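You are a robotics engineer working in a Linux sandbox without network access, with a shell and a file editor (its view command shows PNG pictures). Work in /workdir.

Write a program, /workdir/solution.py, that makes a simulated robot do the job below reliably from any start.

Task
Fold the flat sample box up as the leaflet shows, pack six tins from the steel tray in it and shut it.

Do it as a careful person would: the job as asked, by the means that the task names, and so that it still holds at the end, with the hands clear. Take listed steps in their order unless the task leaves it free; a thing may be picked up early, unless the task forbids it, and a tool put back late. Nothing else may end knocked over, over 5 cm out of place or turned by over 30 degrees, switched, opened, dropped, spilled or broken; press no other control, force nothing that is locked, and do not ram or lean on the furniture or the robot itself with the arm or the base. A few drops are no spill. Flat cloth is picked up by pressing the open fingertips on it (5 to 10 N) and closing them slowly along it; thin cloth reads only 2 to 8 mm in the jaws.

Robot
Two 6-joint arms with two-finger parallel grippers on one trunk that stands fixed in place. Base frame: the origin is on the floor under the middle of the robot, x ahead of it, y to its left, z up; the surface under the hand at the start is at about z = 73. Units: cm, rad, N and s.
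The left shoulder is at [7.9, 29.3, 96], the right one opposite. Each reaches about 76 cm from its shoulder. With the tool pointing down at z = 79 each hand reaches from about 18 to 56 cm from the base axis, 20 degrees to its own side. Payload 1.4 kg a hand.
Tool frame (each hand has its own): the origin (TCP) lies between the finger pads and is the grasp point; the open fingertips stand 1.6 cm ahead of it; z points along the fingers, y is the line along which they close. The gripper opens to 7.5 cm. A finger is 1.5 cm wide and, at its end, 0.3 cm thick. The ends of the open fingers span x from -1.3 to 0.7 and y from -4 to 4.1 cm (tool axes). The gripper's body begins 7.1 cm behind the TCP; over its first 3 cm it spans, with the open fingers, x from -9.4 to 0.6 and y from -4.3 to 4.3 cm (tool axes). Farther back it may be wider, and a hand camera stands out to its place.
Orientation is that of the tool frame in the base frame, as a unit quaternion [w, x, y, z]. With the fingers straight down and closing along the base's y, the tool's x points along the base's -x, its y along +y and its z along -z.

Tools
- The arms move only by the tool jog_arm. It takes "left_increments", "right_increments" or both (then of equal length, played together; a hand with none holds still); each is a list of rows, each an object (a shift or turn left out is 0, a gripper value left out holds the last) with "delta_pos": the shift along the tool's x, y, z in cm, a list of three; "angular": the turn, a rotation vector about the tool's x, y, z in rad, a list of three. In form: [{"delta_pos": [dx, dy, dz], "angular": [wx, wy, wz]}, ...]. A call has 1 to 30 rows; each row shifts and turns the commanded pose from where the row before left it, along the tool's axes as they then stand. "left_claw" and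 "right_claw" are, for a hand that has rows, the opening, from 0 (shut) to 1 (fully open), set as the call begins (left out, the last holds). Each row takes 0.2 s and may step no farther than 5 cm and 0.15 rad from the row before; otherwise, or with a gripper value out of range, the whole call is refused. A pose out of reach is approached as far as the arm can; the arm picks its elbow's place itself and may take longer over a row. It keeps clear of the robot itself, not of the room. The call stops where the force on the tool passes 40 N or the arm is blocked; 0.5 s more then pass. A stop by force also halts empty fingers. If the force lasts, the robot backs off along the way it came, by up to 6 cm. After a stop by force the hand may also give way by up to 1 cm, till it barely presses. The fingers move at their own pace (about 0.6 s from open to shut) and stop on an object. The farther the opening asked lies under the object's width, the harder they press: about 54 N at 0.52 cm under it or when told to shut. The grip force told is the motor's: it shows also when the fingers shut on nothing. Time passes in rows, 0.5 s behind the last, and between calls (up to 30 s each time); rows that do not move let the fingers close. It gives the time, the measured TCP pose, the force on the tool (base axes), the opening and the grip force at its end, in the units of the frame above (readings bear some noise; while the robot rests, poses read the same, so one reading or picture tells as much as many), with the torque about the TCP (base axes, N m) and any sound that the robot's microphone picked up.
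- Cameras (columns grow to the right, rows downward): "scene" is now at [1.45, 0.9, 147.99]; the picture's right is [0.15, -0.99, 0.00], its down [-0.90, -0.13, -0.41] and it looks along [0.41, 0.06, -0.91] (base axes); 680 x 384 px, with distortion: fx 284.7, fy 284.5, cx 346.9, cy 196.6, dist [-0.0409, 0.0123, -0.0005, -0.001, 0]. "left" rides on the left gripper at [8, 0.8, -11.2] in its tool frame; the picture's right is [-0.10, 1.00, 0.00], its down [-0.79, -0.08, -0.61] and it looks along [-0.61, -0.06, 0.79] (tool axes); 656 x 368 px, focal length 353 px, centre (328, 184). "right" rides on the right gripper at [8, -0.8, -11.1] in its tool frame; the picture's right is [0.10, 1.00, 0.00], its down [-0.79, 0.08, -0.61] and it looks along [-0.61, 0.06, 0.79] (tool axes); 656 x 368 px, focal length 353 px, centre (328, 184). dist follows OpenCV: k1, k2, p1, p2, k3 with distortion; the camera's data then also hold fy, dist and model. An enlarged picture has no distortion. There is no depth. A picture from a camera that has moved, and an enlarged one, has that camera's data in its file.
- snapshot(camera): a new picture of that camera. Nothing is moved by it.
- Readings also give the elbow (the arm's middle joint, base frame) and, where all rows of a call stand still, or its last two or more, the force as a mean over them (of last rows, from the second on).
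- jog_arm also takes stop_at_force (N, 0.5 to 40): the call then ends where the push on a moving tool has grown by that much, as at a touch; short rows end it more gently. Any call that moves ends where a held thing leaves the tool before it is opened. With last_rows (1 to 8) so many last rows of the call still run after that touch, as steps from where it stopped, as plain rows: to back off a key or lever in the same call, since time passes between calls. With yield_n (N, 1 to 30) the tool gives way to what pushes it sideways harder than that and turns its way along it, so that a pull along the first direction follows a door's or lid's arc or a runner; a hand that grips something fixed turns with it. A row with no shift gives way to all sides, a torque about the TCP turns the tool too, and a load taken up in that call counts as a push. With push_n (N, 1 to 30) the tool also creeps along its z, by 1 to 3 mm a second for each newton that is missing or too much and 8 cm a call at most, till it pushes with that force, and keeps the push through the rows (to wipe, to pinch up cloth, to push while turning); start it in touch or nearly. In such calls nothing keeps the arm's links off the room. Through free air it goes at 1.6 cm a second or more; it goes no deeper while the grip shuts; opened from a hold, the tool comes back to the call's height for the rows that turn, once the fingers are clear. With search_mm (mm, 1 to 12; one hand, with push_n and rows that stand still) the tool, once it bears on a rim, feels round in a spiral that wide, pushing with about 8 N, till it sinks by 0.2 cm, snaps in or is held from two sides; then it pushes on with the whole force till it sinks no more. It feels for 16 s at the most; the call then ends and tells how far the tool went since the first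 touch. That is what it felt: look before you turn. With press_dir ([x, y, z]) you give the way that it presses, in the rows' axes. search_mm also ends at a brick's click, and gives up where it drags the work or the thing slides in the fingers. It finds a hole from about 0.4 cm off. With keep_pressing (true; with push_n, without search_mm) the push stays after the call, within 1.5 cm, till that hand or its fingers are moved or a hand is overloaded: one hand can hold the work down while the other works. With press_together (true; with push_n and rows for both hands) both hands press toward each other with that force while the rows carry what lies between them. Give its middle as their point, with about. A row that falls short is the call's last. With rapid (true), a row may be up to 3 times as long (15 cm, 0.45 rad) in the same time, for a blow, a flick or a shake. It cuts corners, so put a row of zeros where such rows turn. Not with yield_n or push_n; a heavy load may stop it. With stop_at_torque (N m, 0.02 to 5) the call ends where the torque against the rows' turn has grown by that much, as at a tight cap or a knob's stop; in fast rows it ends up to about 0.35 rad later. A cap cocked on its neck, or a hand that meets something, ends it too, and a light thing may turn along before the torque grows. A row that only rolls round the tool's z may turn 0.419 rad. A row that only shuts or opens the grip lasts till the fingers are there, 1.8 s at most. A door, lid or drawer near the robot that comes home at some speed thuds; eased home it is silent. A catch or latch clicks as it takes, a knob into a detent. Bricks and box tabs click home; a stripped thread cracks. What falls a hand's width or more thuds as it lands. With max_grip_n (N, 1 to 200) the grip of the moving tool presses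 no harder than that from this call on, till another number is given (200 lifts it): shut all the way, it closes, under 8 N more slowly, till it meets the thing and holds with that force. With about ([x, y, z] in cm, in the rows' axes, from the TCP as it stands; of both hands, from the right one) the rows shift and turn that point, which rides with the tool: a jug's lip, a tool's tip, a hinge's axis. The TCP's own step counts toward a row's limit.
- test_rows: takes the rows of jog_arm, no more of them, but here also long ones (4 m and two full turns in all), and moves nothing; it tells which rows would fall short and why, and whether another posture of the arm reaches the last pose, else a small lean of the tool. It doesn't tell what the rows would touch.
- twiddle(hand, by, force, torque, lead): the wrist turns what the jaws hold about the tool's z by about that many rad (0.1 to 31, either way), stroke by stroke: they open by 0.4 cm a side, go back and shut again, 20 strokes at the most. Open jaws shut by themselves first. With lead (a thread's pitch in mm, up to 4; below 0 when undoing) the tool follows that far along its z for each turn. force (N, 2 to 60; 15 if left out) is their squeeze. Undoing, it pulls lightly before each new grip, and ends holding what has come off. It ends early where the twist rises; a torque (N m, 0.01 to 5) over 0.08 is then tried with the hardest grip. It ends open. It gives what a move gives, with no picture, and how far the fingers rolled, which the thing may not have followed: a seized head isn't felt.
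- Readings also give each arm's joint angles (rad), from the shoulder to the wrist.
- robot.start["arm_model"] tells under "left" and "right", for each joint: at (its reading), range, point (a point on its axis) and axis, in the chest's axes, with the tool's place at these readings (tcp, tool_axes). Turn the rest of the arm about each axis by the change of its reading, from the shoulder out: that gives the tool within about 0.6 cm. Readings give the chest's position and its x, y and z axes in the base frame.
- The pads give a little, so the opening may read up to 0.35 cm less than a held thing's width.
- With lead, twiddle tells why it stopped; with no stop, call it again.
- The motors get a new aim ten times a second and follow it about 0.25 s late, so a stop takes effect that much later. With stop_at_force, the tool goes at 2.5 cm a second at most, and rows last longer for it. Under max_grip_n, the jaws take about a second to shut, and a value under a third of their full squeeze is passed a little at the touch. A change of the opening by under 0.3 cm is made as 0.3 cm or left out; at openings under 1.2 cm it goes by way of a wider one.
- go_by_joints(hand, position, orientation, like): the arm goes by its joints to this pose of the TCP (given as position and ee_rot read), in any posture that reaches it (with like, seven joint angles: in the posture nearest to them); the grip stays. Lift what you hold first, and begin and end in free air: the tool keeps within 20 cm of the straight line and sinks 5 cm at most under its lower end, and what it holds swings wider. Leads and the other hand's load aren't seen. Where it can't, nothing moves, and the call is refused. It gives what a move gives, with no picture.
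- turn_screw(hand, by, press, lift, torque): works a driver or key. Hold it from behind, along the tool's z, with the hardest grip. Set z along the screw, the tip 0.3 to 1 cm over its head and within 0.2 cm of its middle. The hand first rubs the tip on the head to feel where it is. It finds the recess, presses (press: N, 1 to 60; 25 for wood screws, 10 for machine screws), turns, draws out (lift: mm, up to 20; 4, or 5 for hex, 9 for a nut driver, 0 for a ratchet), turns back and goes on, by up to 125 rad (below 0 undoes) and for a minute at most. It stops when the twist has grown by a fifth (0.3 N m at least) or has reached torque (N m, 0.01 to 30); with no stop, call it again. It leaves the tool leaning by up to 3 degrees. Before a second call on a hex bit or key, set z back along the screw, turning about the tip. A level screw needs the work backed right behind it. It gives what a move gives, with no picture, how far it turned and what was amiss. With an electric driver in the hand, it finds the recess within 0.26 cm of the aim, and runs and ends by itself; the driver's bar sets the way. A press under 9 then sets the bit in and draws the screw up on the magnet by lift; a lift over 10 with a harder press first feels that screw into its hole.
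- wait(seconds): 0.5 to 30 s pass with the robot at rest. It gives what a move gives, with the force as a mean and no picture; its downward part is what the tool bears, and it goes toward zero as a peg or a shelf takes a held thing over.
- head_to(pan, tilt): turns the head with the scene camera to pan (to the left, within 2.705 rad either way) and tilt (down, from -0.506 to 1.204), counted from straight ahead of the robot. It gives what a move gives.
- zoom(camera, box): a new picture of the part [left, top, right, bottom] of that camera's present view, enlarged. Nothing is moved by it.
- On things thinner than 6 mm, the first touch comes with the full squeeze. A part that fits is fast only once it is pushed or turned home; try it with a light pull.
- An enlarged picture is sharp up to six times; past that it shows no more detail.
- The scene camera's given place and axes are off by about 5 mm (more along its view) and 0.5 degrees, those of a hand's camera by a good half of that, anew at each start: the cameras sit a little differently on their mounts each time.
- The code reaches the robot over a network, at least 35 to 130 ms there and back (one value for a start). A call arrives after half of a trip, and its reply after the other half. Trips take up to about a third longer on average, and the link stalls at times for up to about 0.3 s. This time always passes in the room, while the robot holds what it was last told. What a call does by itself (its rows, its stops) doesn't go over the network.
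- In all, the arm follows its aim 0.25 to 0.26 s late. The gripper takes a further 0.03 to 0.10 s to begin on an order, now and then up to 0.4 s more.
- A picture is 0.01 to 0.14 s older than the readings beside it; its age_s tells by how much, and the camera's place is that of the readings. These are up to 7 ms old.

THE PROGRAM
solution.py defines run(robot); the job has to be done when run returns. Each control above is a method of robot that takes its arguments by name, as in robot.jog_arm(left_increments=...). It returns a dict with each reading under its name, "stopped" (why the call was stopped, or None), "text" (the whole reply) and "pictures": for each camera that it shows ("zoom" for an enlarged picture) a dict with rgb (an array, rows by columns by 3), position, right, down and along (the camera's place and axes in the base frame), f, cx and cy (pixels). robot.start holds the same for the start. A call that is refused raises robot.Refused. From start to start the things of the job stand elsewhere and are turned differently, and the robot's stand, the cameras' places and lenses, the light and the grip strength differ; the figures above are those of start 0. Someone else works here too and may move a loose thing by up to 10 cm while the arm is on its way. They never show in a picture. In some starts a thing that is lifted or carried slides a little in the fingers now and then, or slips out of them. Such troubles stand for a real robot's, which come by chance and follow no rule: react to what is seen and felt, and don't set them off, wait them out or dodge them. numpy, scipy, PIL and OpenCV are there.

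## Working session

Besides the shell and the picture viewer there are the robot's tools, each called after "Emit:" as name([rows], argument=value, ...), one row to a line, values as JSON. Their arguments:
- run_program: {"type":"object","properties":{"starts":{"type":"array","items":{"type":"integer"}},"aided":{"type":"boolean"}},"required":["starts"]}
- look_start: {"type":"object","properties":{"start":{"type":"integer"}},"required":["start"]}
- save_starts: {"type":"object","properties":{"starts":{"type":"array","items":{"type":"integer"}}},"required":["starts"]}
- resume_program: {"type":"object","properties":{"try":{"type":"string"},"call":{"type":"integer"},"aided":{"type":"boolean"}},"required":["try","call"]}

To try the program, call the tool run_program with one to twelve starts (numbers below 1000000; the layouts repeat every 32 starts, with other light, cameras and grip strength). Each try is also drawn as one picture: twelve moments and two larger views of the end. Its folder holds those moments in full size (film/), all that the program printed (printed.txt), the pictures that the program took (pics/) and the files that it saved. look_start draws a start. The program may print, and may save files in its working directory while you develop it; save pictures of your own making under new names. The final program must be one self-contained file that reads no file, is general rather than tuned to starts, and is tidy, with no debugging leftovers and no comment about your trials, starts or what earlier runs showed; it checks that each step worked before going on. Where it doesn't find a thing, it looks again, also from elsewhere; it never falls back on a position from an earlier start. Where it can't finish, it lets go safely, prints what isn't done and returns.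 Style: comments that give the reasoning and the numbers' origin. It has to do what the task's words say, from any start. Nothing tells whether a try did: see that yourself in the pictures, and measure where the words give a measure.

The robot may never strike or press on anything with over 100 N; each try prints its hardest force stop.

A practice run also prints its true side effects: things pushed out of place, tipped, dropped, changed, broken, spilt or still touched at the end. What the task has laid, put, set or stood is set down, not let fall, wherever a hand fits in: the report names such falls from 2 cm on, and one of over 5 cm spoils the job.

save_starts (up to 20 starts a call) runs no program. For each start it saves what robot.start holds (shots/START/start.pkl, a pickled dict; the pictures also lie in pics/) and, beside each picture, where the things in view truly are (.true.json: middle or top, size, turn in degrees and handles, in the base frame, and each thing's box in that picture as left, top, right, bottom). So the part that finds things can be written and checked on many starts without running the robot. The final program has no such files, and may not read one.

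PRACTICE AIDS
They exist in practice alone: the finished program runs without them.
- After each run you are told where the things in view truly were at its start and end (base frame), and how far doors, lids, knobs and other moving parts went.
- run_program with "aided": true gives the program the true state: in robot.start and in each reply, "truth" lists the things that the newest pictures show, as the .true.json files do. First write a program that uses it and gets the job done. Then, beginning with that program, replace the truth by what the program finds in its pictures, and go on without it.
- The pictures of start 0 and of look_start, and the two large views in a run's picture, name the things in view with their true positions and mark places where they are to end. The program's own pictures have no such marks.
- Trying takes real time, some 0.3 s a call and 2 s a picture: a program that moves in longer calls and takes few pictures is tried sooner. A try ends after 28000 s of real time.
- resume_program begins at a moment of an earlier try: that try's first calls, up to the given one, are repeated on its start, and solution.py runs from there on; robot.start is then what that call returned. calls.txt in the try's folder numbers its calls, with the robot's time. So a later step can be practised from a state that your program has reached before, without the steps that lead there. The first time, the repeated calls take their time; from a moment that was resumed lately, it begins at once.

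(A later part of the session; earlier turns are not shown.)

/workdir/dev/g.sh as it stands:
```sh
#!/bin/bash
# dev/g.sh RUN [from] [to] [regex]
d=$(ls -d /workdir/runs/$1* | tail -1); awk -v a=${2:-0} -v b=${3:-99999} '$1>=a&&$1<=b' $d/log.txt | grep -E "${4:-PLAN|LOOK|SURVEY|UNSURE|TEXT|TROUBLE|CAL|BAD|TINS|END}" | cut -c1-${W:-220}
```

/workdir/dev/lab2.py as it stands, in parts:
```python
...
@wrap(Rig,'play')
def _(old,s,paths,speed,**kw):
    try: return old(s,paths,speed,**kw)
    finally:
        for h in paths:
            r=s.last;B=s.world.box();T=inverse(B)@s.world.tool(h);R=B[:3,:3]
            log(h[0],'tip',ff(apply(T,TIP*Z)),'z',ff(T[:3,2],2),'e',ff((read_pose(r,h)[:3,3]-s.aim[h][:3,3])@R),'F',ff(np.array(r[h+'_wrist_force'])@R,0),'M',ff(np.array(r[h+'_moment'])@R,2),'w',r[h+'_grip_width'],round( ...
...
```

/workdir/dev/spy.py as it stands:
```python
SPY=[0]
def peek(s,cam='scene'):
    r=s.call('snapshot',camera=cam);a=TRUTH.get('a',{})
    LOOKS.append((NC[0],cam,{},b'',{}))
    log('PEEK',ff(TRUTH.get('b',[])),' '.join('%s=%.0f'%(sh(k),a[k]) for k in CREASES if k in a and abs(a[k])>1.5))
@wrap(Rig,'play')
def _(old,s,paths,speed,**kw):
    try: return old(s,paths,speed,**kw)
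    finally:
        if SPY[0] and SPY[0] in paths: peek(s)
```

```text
truly, at the end (base frame, cm): flat sample box middle [41.4, -21.9, 73.1], turned -170.0 degrees; tin middle [63.3, 21.3, 74.5], turned 85.0 degrees; flat sample box inside top [41.4, -22.1, 73.3], turned -170.0 degrees; tin middle [52.6, 21.2, 74.5], turned 154.0 degrees; tin middle [58.0, 15.8, 74.5], turned 131.0 degrees; tin middle [57.9, 26.6, 74.5], turned 108.0 degrees; tin middle [47.3, 15.7, 74.5], turned -159.0 degrees; tin middle [52.7, 10.4, 74.5], turned 177.0 degrees; flat sample box inner wall middle [40.3, -15.7, 77.7], turned to 104.7 degrees (shut 90.0, open 0.0); flat sample box wall top middle [39.9, -13.4, 78.3], turned to 18.8 degrees (shut 90.0, open 0.0); flat sample box front wall middle [39.9, -13.9, 75.6], turned to 77.9 degrees (shut 90.0, open 0.0); flat sample box back wall middle [43.1, -31.9, 73.2], turned to 0.1 degrees (shut 90.0, open 0.0); flat sample box right front ear middle [33.6, -16.3, 75.5], turned to 97.0 degrees (shut 90.0, open 0.0); flat sample box left front ear middle [46.8, -13.5, 75.7], turned to 88.7 degrees (shut 90.0, open 0.0); flat sample box left back ear middle [49.6, -28.4, 75.6], turned to 80.2 degrees (shut 90.0, open 0.0); flat sample box right back ear middle [36.0, -30.7, 75.5], turned to 82.2 degrees (shut 90.0, open 0.0)
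truly, parts that move: flat sample box right side turns from 90 (shut) to 0 (open) degrees: 0 at the start, 0 to 144.4 on the way, 81.9 at the end; flat sample box right back ear turns from 90 (shut) to 0 (open) degrees: 0 at the start, -16 to 157.5 on the way, 82.2 at the end; flat sample box right front ear turns from 90 (shut) to 0 (open) degrees: -0 at the start, -15.8 to 157.2 on the way, 97 at the end; flat sample box back wall turns from 90 (shut) to 0 (open) degrees: -0 at the start, -1.1 to 0.5 on the way, 0.1 at the end; flat sample box front wall turns from 90 (shut) to 0 (open) degrees: -0 at the start, -2.3 to 90.7 on the way, 77.9 at the end; flat sample box right lid wing turns from 90 (shut) to 0 (open) degrees: 0 at the start, 0 to 0 on the way, 0 at the end; flat sample box wall top turns from 90 (shut) to 0 (open) degrees: -0 at the start, -16.3 to 108.2 on the way, 18.8 at the end; flat sample box inner wall turns from 90 (shut) to 0 (open) degrees: -0 at the start, -0 to 141.8 on the way, 104.7 at the end
File "<frozen runpy>", line 88, in _run_code
  File "solution.py", line 2487, in run
    try: _run(robot)
         ~~~~^^^^^^^
  File "solution.py", line 2376, in run
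    job.pursue(*steps[0])
    ~~~~~~~~~~^^^^^^^^^^^
  File "solution.py", line 2395, in <lambda>
    old=getattr(cls,name);setattr(cls,name,lambda s,*a,**k:f(old,s,*a,**k))
                                                           ~^^^^^^^^^^^^^^
  File "solution.py", line 2471, in _
    return old(s,what,att,*a)
  File "solution.py", line 2212, in pursue
    attempt()
    ~~~~~~~^^
  File "solution.py", line 2468, in att
    try: attempt()
         ~~~~~~~^^
  File "solution.py", line 2303, in double_front
    (lambda: self.fold_in_jaws("rim"), self.scoop_front, self.bend_front, self.roll_front)[self.front_progress()]()
    ~~~~~~~~~~~~~~~~~~~~~~~~~~~~~~~~~~~~~~~~~~~~~~~~~~~~~~~~~~~~~~~~~~~~~~~~~~~~~~~~~~~~~~~~~~~~~~~~~~~~~~~~~~~~~^^
  File "solution.py", line 2293, in roll_front
    self.roll(push)
    ~~~~~~~~~^^^^^^
  File "solution.py", line 1878, in roll
    self.lead(push, range(4, len(push.normals)), most)
    ~~~~~~~~~^^^^^^^^^^^^^^^^^^^^^^^^^^^^^^^^^^^^^^^^^
  File "solution.py", line 1855, in lead
    self.steer({hand: pose}, **{hand + "_claw": push.stages[k].opening / OPEN}, max_grip_n=30)
    ~~~~~~~~~~^^^^^^^^^^^^^^^^^^^^^^^^^^^^^^^^^^^^^^^^^^^^^^^^^^^^^^^^^^^^^^^^^^^^^^^^^^^^^^^^
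  File "solution.py", line 1111, in steer
    return self.play(paths, speed, **options)
           ~~~~~~~~~^^^^^^^^^^^^^^^^^^^^^^^^^
  File "solution.py", line 2395, in <lambda>
    old=getattr(cls,name);setattr(cls,name,lambda s,*a,**k:f(old,s,*a,**k))
                                                           ~^^^^^^^^^^^^^^
  File "solution.py", line 2411, in _
    try: return old(s,paths,speed,**kw)
                ~~~^^^^^^^^^^^^^^^^^^^^
  File "solution.py", line 1049, in play
    return self.play({hand: poses[first + int(freed[1]):] for hand, poses in rows.items()}, 1.05 * speed, resumes - 1, **options)
           ~~~~~~~~~^^^^^^^^^^^^^^^^^^^^^^^^^^^^^^^^^^^^^^^^^^^^^^^^^^^^^^^^^^^^^^^^^^^^^^^^^^^^^^^^^^^^^^^^^^^^^^^^^^^^^^^^^^^^^
  File "solution.py", line 2395, in <lambda>
    old=getattr(cls,name);setattr(cls,name,lambda s,*a,**k:f(old,s,*a,**k))
                                                           ~^^^^^^^^^^^^^^
TypeError: _() takes 4 positional arguments but 5 were given

start 20: the program ran to its end; ended at 1228 s after 798 calls; force stops 0; side effects: none; picture: runs/065_start20/film.png
truly, at the start (base frame, cm): flat sample box middle [54.5, -13.9, 73.1], turned 151.0 degrees; tin middle [53.2, 13.2, 74.5], turned -107.0 degrees; flat sample box inside top [54.5, -14.0, 73.3], turned 151.0 degrees; tin middle [52.1, 20.7, 74.5], turned -153.0 degrees; tin middle [60.7, 14.3, 74.5], turned -130.0 degrees; tin middle [59.6, 21.8, 74.5], turned -176.0 degrees; tin middle [58.6, 29.3, 74.5], turned 138.0 degrees; tin middle [51.1, 28.3, 74.5], turned 161.0 degrees; steel tray middle [55.9, 21.3, 73.6], turned -172.0 degrees; flat sample box right back ear middle [39.1, -16.8, 73.1], turned to 0.0 degrees (shut 90.0, open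 0.0); flat sample box right side middle [44.0, -8.0, 73.1], turned to 0.0 degrees (shut 90.0, open 0.0); flat sample box right front ear middle [48.9, 1.0, 73.1], turned to -0.0 degrees (shut 90.0, open 0.0); flat sample box right lid wing middle [35.1, -26.0, 73.1], turned to 0.0 degrees (shut 90.0, open 0.0); flat sample box back wall middle [49.6, -22.7, 73.1], turned to -0.0 degrees (shut 90.0, open 0.0); flat sample box lid middle [44.9, -31.1, 73.1], turned to 0.0 degrees (shut 90.0, open 0.0); flat sample box inner wall middle [62.2, -0.2, 73.1], turned to 0.0 degrees (shut 90.0, open 0.0)
truly, at the end (base frame, cm): flat sample box middle [41.7, -19.0, 73.1], turned 178.0 degrees; flat sample box inside top [41.7, -19.2, 73.3], turned 178.0 degrees; tin middle [42.1, -17.1, 74.4], turned 5.0 degrees; tin middle [36.0, -22.4, 74.4], turned 123.0 degrees; tin middle [47.1, -16.5, 74.4], turned 178.0 degrees; tin middle [40.9, -22.3, 74.4], turned -165.0 degrees; tin middle [36.0, -16.4, 74.4], turned -59.0 degrees; flat sample box right back ear middle [34.6, -26.1, 75.6], turned to 89.6 degrees (shut 90.0, open 0.0); flat sample box back wall middle [41.5, -26.7, 75.6], turned to 89.7 degrees (shut 90.0, open 0.0); flat sample box lid middle [41.7, -19.5, 77.7], turned to 93.0 degrees (shut 90.0, open 0.0); flat sample box right lid wing middle [32.5, -19.1, 75.8], turned to 90.6 degrees (shut 90.0, open 0.0); flat sample box right side middle [32.0, -18.7, 75.6], turned to 89.5 degrees (shut 90.0, open 0.0); flat sample box left lid wing middle [50.8, -19.5, 75.8], turned to 92.4 degrees (shut 90.0, open 0.0); flat sample box left side middle [51.4, -19.3, 75.6], turned to 89.6 degrees (shut 90.0, open 0.0); steel tray middle [55.9, 21.3, 73.6], turned -172.0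 degrees; flat sample box wall top middle [41.9, -11.6, 78.0], turned to 91.2 degrees (shut 90.0, open 0.0)
truly, parts that move: flat sample box right back ear turns from 90 (shut) to 0 (open) degrees: 0 at the start, -21.2 to 171.1 on the way, 89.6 at the end; flat sample box right side turns from 90 (shut) to 0 (open) degrees: 0 at the start, 0 to 146.4 on the way, 89.5 at the end; flat sample box right front ear turns from 90 (shut) to 0 (open) degrees: -0 at the start, -21 to 156.8 on the way, 89.6 at the end; flat sample box right lid wing turns from 90 (shut) to 0 (open) degrees: 0 at the start, 0 to 170.5 on the way, 90.6 at the end; flat sample box back wall turns from 90 (shut) to 0 (open) degrees: -0 at the start, -1.3 to 90.6 on the way, 89.7 at the end; flat sample box lid turns from 90 (shut) to 0 (open) degrees: 0 at the start, -0.1 to 93 on the way, 93 at the end; flat sample box inner wall turns from 90 (shut) to 0 (open) degrees: 0 at the start, 0 to 124.4 on the way, 88.4 at the end; flat sample box lid flap turns from 90 (shut) to 0 (open) degrees: 0 at the start, 0 to 107.9 on the way, 86.7 at the end
While shutting the lid: the box is not as it was.
The box is folded, holds six tins and is shut.

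start 23: the program ran to its end; ended at 1200 s after 794 calls; force stops 1, the hardest at 40 N; side effects: none; picture: runs/065_start23/film.png
truly, at the start (base frame, cm): flat sample box middle [46.0, -27.2, 73.1], turned 174.0 degrees; tin middle [42.4, 15.8, 74.5], turned -20.0 degrees; flat sample box inside top [46.0, -27.4, 73.3], turned 174.0 degrees; tin middle [44.4, 23.1, 74.5], turned 26.0 degrees; tin middle [49.7, 13.7, 74.5], turned 3.0 degrees; tin middle [51.7, 21.0, 74.5], turned 49.0 degrees; tin middle [40.3, 8.5, 74.5], turned -66.0 degrees; tin middle [47.6, 6.4, 74.5], turned -43.0 degrees; flat sample box right front ear middle [35.1, -15.7, 73.1], turned to -0.0 degrees (shut 90.0, open 0.0); flat sample box right side middle [34.0, -25.9, 73.1], turned to 0.0 degrees (shut 90.0, open 0.0); flat sample box front wall middle [47.1, -17.1, 73.1], turned to -0.0 degrees (shut 90.0, open 0.0); flat sample box wall top middle [47.4, -14.4, 73.1], turned to -0.0 degrees (shut 90.0, open 0.0); flat sample box inner wall middle [47.7, -11.6, 73.1], turned to -0.0 degrees (shut 90.0, open 0.0); flat sample box right back ear middle [32.9, -35.9, 73.1], turned to 0.0 degrees (shut 90.0, open 0.0); flat sample box back wall middle [44.9, -37.3, 73.1], turned to -0.0 degrees (shut 90.0, open 0.0); flat sample box left front ear middle [59.2, -18.3, 73.1], turned to -0.0 degrees (shut 90.0, open 0.0)
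truly, at the end (base frame, cm): flat sample box middle [42.4, -20.9, 73.1], turned -174.0 degrees; tin middle [41.5, -18.5, 74.4], turned 4.0 degrees; flat sample box inside top [42.4, -21.1, 73.3], turned -174.0 degrees; tin middle [36.2, -19.2, 74.4], turned 97.0 degrees; tin middle [47.0, -17.8, 74.4], turned -84.0 degrees; tin middle [37.1, -24.9, 74.4], turned 165.0 degrees; flat sample box right back ear middle [36.2, -28.9, 75.7], turned to 90.9 degrees (shut 90.0, open 0.0); flat sample box back wall middle [43.2, -28.7, 75.6], turned to 87.3 degrees (shut 90.0, open 0.0); flat sample box right lid wing middle [33.3, -22.2, 76.7], turned to 91.6 degrees (shut 90.0, open 0.0); flat sample box lid middle [42.5, -21.7, 78.6], turned to 88.5 degrees (shut 90.0, open 0.0); flat sample box right side middle [32.8, -21.9, 75.6], turned to 88.6 degrees (shut 90.0, open 0.0); steel tray middle [46.0, 14.7, 73.6], turned -16.0 degrees; flat sample box left lid wing middle [51.4, -20.3, 76.7], turned to 95.4 degrees (shut 90.0, open 0.0); flat sample box lid flap middle [41.7, -14.1, 77.1], turned to 79.0 degrees (shut 90.0, open 0.0); flat sample box right front ear middle [34.8, -13.8, 75.7], turned to 79.0 degrees (shut 90.0, open 0.0); flat sample box left side middle [52.1, -20.0, 75.6], turned to 88.6 degrees (shut 90.0, open 0.0)
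truly, parts that move: flat sample box right front ear turns from 90 (shut) to 0 (open) degrees: -0 at the start, -18.3 to 159.7 on the way, 79 at the end; flat sample box right side turns from 90 (shut) to 0 (open) degrees: 0 at the start, 0 to 145.4 on the way, 88.6 at the end; flat sample box front wall turns from 90 (shut) to 0 (open) degrees: -0 at the start, -3 to 90.7 on the way, 19.6 at the end; flat sample box wall top turns from 90 (shut) to 0 (open) degrees: -0 at the start, -0.5 to 97.8 on the way, 49.4 at the end; flat sample box inner wall turns from 90 (shut) to 0 (open) degrees: -0 at the start, -0 to 112.8 on the way, 61.4 at the end; flat sample box right back ear turns from 90 (shut) to 0 (open) degrees: 0 at the start, -18.5 to 172 on the way, 90.9 at the end; flat sample box back wall turns from 90 (shut) to 0 (open) degrees: -0 at the start, -0.6 to 90.5 on the way, 87.3 at the end; flat sample box left front ear turns from 90 (shut) to 0 (open) degrees: -0 at the start, -14.8 to 149.8 on the way, 79 at the end
While raising the far side: stopped in row 2 (right hand): the force on the tool passed its limit at 40 N (the readings are from after the stop); the commanded pose is now the measured one.
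While shutting the lid: the box is not to be seen.
Failed at finding the box. Not done: shutting the lid.

start 30: the program ran to its end; ended at 1251 s after 844 calls; force stops 4, the hardest at 55 N; side effects: none; picture: runs/065_start30/film.png
truly, at the start (base frame, cm): flat sample box middle [44.4, -30.2, 73.1], turned -171.0 degrees; tin middle [44.9, -1.3, 74.5], turned -25.0 degrees; flat sample box inside top [44.4, -30.3, 73.3], turned -171.0 degrees; tin middle [37.3, -1.3, 74.5], turned -71.0 degrees; tin middle [44.9, 6.3, 74.5], turned -48.0 degrees; tin middle [37.3, 6.3, 74.5], turned -94.0 degrees; tin middle [29.7, 6.3, 74.5], turned -140.0 degrees; tin middle [29.7, -1.3, 74.5], turned -117.0 degrees; steel tray middle [37.3, 2.5, 73.6], turned -90.0 degrees; flat sample box right front ear middle [30.8, -21.9, 73.1], turned to -0.0 degrees (shut 90.0, open 0.0); flat sample box right side middle [32.4, -32.1, 73.1], turned to 0.0 degrees (shut 90.0, open 0.0); flat sample box front wall middle [42.8, -20.2, 73.1], turned to -0.0 degrees (shut 90.0, open 0.0); flat sample box wall top middle [42.4, -17.4, 73.1], turned to -0.0 degrees (shut 90.0, open 0.0); flat sample box inner wall middle [41.9, -14.7, 73.1], turned to -0.0 degrees (shut 90.0, open 0.0); flat sample box right back ear middle [34.0, -42.0, 73.1], turned to 0.0 degrees (shut 90.0, open 0.0); flat sample box back wall middle [46.0, -40.2, 73.1], turned to -0.0 degrees (shut 90.0, open 0.0)
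truly, at the end (base frame, cm): flat sample box middle [41.7, -21.0, 73.2], turned -174.0 degrees; tin middle [44.9, 0.6, 74.5], turned -21.0 degrees; flat sample box inside top [41.7, -21.2, 73.3], turned -174.0 degrees; tin middle [37.3, 0.1, 74.5], turned -66.0 degrees; tin middle [44.3, 8.2, 74.5], turned -43.0 degrees; tin middle [36.8, 7.6, 74.5], turned -89.0 degrees; tin middle [29.2, 7.0, 74.5], turned -135.0 degrees; tin middle [29.8, -0.5, 74.5], turned -112.0 degrees; flat sample box right lid wing middle [34.7, -41.9, 75.0], turned to 93.1 degrees (shut 90.0, open 0.0); flat sample box lid flap middle [44.6, -49.1, 74.7], turned to 48.3 degrees (shut 90.0, open 0.0); flat sample box lid middle [43.7, -40.6, 73.1], turned to 0.0 degrees (shut 90.0, open 0.0); flat sample box right back ear middle [35.2, -28.7, 75.9], turned to 96.4 degrees (shut 90.0, open 0.0); flat sample box back wall middle [42.7, -31.1, 73.2], turned to -0.0 degrees (shut 90.0, open 0.0); flat sample box left lid wing middle [52.7, -40.0, 75.0], turned to 94.9 degrees (shut 90.0, open 0.0); flat sample box right side middle [31.8, -22.0, 75.6], turned to 83.2 degrees (shut 90.0, open 0.0); flat sample box left back ear middle [49.5, -27.5, 75.8], turned to 91.7 degrees (shut 90.0, open 0.0)
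truly, parts that move: flat sample box right front ear turns from 90 (shut) to 0 (open) degrees: -0 at the start, -9.1 to 156.8 on the way, 87.2 at the end; flat sample box right side turns from 90 (shut) to 0 (open) degrees: 0 at the start, 0 to 140.8 on the way, 83.2 at the end; flat sample box front wall turns from 90 (shut) to 0 (open) degrees: -0 at the start, -2.9 to 90.7 on the way, 50.9 at the end; flat sample box wall top turns from 90 (shut) to 0 (open) degrees: -0 at the start, -0.4 to 97 on the way, 50.1 at the end; flat sample box inner wall turns from 90 (shut) to 0 (open) degrees: -0 at the start, -0 to 118.9 on the way, 63.5 at the end; flat sample box right back ear turns from 90 (shut) to 0 (open) degrees: 0 at the start, -9.3 to 172 on the way, 96.4 at the end; flat sample box back wall turns from 90 (shut) to 0 (open) degrees: -0 at the start, -1.3 to 0.3 on the way, -0 at the end; flat sample box right lid wing turns from 90 (shut) to 0 (open) degrees: 0 at the start, 0 to 172 on the way, 93.1 at the end
While folding the near wing in: stopped in row 7 (right hand): the force on the tool passed its limit at 44 N (the readings are from after the stop); the commanded pose is now the measured one.
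While folding the near wing in: stopped in row 7 (right hand): the force on the tool passed its limit at 52 N (the readings are from after the stop); the commanded pose is now the measured one.
While folding the near wing in: stopped in row 7 (right hand): the force on the tool passed its limit at 55 N (the readings are from after the stop); the commanded pose is now the measured one.
While packing the tins: the hands can't reach the box for this.
While packing the tins: the hands can't reach the box for this.
While packing the tins: the hands can't reach the box for this.
While packing the tins: the hands can't reach the box for this.
While packing the tins: the hands can't reach the box for this.
While packing the tins: the hands can't reach the box for this.
While packing the tins: the hands can't reach the box for this.
Failed at time cap. Not done: packing the tins; shutting the lid.
```

```bash
cd /workdir; sed -i 's/def _(old,s,paths,speed,\*\*kw):/def _(old,s,paths,speed,*a,**kw):/; s/return old(s,paths,speed,\*\*kw)/return old(s,paths,speed,*a,**kw)/' dev/lab2.py dev/spy.py; for n in 0 6 9 14 20 23 30; do echo "== $n"; grep -E "END" runs/065_start$n/log.txt;  grep -E "STEP" runs/065_start$n/log.txt | sed -E 's/^([0-9]+) STEP (.*) t=.*/\2/' | uniq -c | awk '{printf "%s %s %s %s; ",$1,$4,$5,$6}'; echo; grep heard runs/065_start$n/log.txt | cut -c1-80; done
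```

```text
== 0
901 END real=3330
1 box  ; 11 near side ; 6 far side ; 1 far back ear; 1 near back ear; 1 far front ear; 1 near front ear; 6 front wall ; 1 tabs  ; 4 far wing in; 4 near wing in; 3 flap in ; 1 far back ear; 1 near back ear; 1 tins  ; 9 lid  ; 
481 TEXT ['heard: click, click']
== 6
862 END real=3303
1 box  ; 5 near side ; 5 far side ; 1 far back ear; 1 near back ear; 1 far front ear; 1 near front ear; 6 front wall ; 3 tabs  ; 3 far wing in; 4 near wing in; 2 flap in ; 1 far back ear; 1 near back ear; 1 tins  ; 5 lid  ; 
== 9
472 END real=1952
1 box  ; 7 near side ; 4 far side ; 1 far back ear; 1 near back ear; 1 far front ear; 1 near front ear; 14 front wall ; 
== 14
628 END real=3900
1 box  ; 5 near side ; 4 far side ; 1 far back ear; 1 near back ear; 1 far front ear; 1 near front ear; 5 front wall ; 3 tabs  ; 4 far wing in; 3 near wing in; 2 flap in ; 1 far back ear; 1 near back ear; 8 tins  ; 
== 20
798 END real=2937
1 box  ; 6 near side ; 4 far side ; 1 far back ear; 1 near back ear; 1 far front ear; 1 near front ear; 5 front wall ; 1 tabs  ; 3 far wing in; 4 near wing in; 2 flap in ; 1 far back ear; 1 near back ear; 1 tins  ; 3 lid  ; 
377 TEXT ['heard: click, click']
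== 23
794 END real=2966
1 box  ; 4 near side ; 6 far side ; 1 far back ear; 1 near back ear; 1 far front ear; 1 near front ear; 6 front wall ; 3 tabs  ; 4 far wing in; 4 near wing in; 2 flap in ; 1 far back ear; 1 near back ear; 1 tins  ; 2 lid  ; 
== 30
844 END real=3971
1 box  ; 5 near side ; 4 far side ; 1 far back ear; 1 near back ear; 1 far front ear; 1 near front ear; 5 front wall ; 3 tabs  ; 4 far wing in; 7 near wing in; 2 flap in ; 1 far back ear; 1 near back ear; 8 tins  ; 
```

View /workdir/runs/065_start20/film.png

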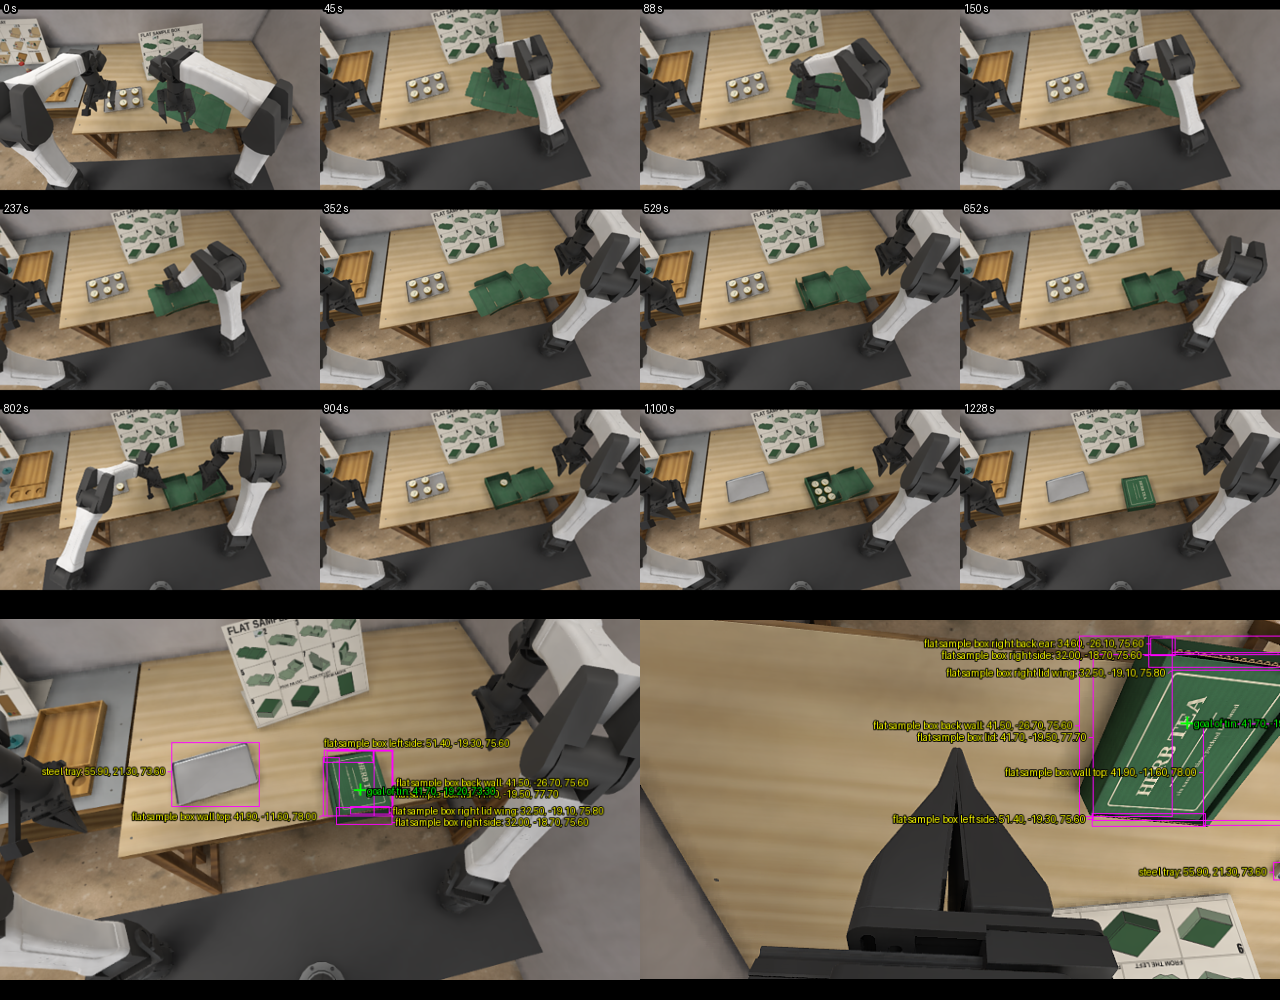

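```bash
cd /workdir; cat > dev/f.sh <<'EOF'
#!/bin/bash
# dev/f.sh RUN regexOfStep [nth-from-last] : lines of steps matching
W=500 /workdir/dev/g.sh $1 ${2:-0} ${3:-9999} "${4:-.}" | sed -E 's/ (far|near)(B|W)=[-0-9\/]*//g; s/ M [-0-9.,]*//; s/ tip / /; s/\(the readings.*//; s/; the commanded.*//' | cut -c1-${C:-150}
EOF
chmod +x dev/f.sh; for n in 6 14 23 30 0 20; do echo "== $n"; dev/f.sh 065_start$n 0 9999 "STEP (doubl|lock|folding the far wing)|LOOK|SURVEY" | awk '/STEP doubl/{p=1} /STEP folding the far wing/{p=0} p' | sed -E 's/ box [-0-9.,]* [-0-9.,]*//; s/ t=.*//' | grep -v "STEP doubl"; done
```

```text
== 6
286 LOOK r 47/48 w2/256 s47 rim=6/4 inner=3/6 far=83/83 farF=82/80 near=83/83 nearF=83/82
300 LOOK r 49/49 w6/252 s48 rim=10/4 inner=4/11 far=83/83 farF=82/80 near=84/83 nearF=83/82
313 LOOK r 48/48 w5/239 s47 rim=20/6 inner=8/24 far=83/83 farF=82/80 near=85/83 nearF=83/82
332 LOOK l 49/54 w14/164 s39 r1 front=33/32 rim=22/7 inner=9/27 far=82 farF=82 near=84/81 nearF=83/86
344 LOOK r 21/22 w10/284 s18 front=40/37 rim=50/32 inner=7/28 far=80/80 farF=82/85 near=83/81 nearF=86/86
377 LOOK l 22/23 w4/197 s22 r-2 front=88/90 rim=74/70 inner=105/109 far=88 farF=89 near=89/88 nearF=89/90
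377 STEP locking the tabs
394 SURVEY  211/219 w22/737 s194 r191 front=91 rim=74 inner=105 far=89 farF=89 near=88/88 nearF=89
395 STEP locking the tabs
411 SURVEY  211/220 w16/734 s199 r196 front=91 rim=87 inner=92 far=89 farF=89 near=88/88 nearF=89
412 STEP locking the tabs
426 LOOK r 32/37 w12/324 s25 front=89/90 rim=87/70 inner=92/107 far=87/88 farF=89 near=87/88 nearF=89/90
== 14
283 LOOK r 52/52 w5/285 s51 rim=7/5 inner=3/6 far=82/84 farF=78/78 near=82/83 nearF=84/82
294 LOOK r 52/52 w3/283 s52 rim=11/6 inner=5/11 far=82/84 farF=78/78 near=82/83 nearF=84/81
311 LOOK l 50/52 w7/174 s47 r14 front=42/43 rim=14/8 inner=7/13 far=82 farF=79 near=84/81 nearF=84/85
323 LOOK r 28/29 w14/308 s22 front=42/40 rim=50/48 inner=7/9 far=81/80 farF=79/84 near=84/81 nearF=85/85
354 LOOK l 33/35 w6/214 s31 r2 front=89/90 rim=74/70 inner=105/107 far=90 farF=89/90 near=89/90 nearF=89/90
354 STEP locking the tabs
369 SURVEY  210/219 w16/733 s195 r191 front=91 rim=74 inner=105 far=90 farF=89 near=89/90 nearF=89
371 STEP locking the tabs
385 SURVEY  211/226 w13/729 s196 r196 front=91 rim=87 inner=92 far=90 farF=89 near=89/90 nearF=89
387 STEP locking the tabs
398 LOOK r 69/76 w15/367 s59 front=89/90 rim=87/70 inner=92/106 far=88/90 farF=89 near=89/89 nearF=89/90
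== 23
286 LOOK r 50/51 w5/281 s49 rim=6/8 inner=3/1 far=82/82 farF=77/76 near=83/83 nearF=84/82
297 LOOK r 53/54 w3/297 s53 rim=10/12 inner=4/2 far=82/82 farF=77/76 near=84/83 nearF=84/82
308 LOOK r 55/55 w4/267 s55 rim=17/18 inner=5/2 far=82/82 farF=77/76 near=84/83 nearF=85/82
325 LOOK l 48/49 w9/176 s45 r13 front=41/41 rim=20/21 inner=7/5 far=81 farF=77 near=83/81 nearF=85/86
337 LOOK r 30/30 w16/316 s24 front=42/39 rim=50/51 inner=7/4 far=79/79 farF=77/83 near=83/81 nearF=86/86
381 LOOK l 26/27 w3/206 s26 r-5 front=88/89 rim=74/71 inner=105/103 far=89 farF=89 near=89/90 nearF=89/90
381 STEP locking the tabs
396 SURVEY  207/223 w35/729 s180 r180 front=90 rim=87 inner=92 far=90 farF=89 near=89/90 nearF=89
398 STEP locking the tabs
409 LOOK r 46/47 w2/225 s46 front=89/89 rim=87/73 inner=92/99 far=89/90 farF=89 near=89/89 nearF=89
409 STEP locking the tabs
421 LOOK r 29/37 w11/286 s20 front=89/89 rim=87/74 inner=92/97 far=90/89 farF=81 near=89/89 nearF=88/90
== 30
304 LOOK r 52/52 w4/291 s52 rim=7/6 inner=3/4 far=83/83 farF=75/74 near=81/81 nearF=81/79
314 LOOK r 53/53 w3/288 s53 rim=11/7 inner=4/8 far=84/83 farF=75/74 near=82/81 nearF=81/79
330 LOOK l 51/58 w11/111 s43 r-11 front=41/42 rim=14/10 inner=6/11 far=84 farF=74 near=81/78 nearF=81/85
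342 LOOK r 29/30 w24/312 s18 front=42/34 rim=50/51 inner=7/7 far=81/79 farF=75/77 near=80/80 nearF=84/85
391 LOOK l 25/27 w9/202 s21 r0 front=90/90 rim=74/70 inner=105/108 far=89 farF=89/90 near=89 nearF=89/90
391 STEP locking the tabs
406 SURVEY  211/223 w15/728 s194 r198 front=91 rim=74 inner=105 far=89 farF=89 near=88/88 nearF=89
410 SURVEY  212/222 w18/808 s198 r197 front=91 rim=74 inner=105 far=89 farF=89 near=88/88 nearF=89
414 SURVEY  205/215 w21/712 s190 front=91 rim=74 inner=105 far=89 farF=89 near=87/88 nearF=89
416 STEP locking the tabs
430 SURVEY  210/224 w18/729 s194 r195 front=91 rim=87 inner=92 far=89 farF=89 near=87/88 nearF=89
434 SURVEY  211/224 w19/806 s195 r197 front=91 rim=87 inner=92 far=89 farF=89 near=88/88 nearF=89
438 SURVEY  206/218 w16/711 s192 front=90 rim=87 inner=92 far=89 farF=89 near=87/88 nearF=89
439 STEP locking the tabs
449 LOOK r 80/83 w13/386 s73 front=89/90 rim=87/70 inner=92/107 far=87/88 farF=89 near=88/88 nearF=89/90
== 0
404 LOOK r 48/48 w4/256 s48 rim=7/4 inner=3/5 far=84/84 farF=78/76 near=83/83 nearF=83/81
415 LOOK r 48/48 w4/257 s48 rim=10/6 inner=4/9 far=84/84 farF=78/76 near=84/83 nearF=83/81
426 LOOK r 48/48 w4/247 s48 rim=20/7 inner=8/22 far=84/84 farF=78/76 near=84/83 nearF=82/81
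444 LOOK l 42/43 w7/159 s40 r27 front=37/37 rim=23/9 inner=9/24 far=82 farF=77 near=83/80 nearF=82/86
456 LOOK r 26/26 w6/294 s25 front=39/38 rim=50/42 inner=7/17 far=80/80 farF=77/84 near=82/80 nearF=85/86
485 LOOK l 15/15 w6/200 s14 front=89/90 rim=85/80 inner=94/99 far=89 farF=89 near=89/89 nearF=89/90
485 STEP locking the tabs
498 LOOK r 40/41 w4/284 s40 front=90/89 rim=85/90 inner=94/89 far=89/89 farF=89/90 near=89/89 nearF=89/90
== 20
289 LOOK r 48/48 w3/257 s48 rim=7/6 inner=3/4 far=84/84 farF=73/73 near=83/83 nearF=81/79
301 LOOK r 48/49 w3/267 s48 rim=11/8 inner=4/6 far=84/84 farF=73/73 near=84/83 nearF=81/79
317 LOOK l 37/39 w9/159 s33 r9 front=46/44 rim=14/11 inner=7/9 far=84/77 farF=72 near=85/80 nearF=80
329 LOOK r 24/24 w17/294 s18 front=42/35 rim=50/55 inner=7/6 far=81/79 farF=72/80 near=85/80 nearF=82/84
339 SURVEY  275/282 w27/802 s258 front=37 rim=50 inner=7 far=79 farF=72 near=83/83 nearF=83
371 LOOK l 20/20 w3/251 s20 r-4 front=89/90 rim=74/76 inner=105/103 far=89/90 farF=89 near=89 nearF=89/90
371 STEP locking the tabs
383 LOOK r 40/41 w1/287 s41 front=90/89 rim=85/92 inner=94/87 far=89/90 farF=89/90 near=89/90 nearF=89/90
```

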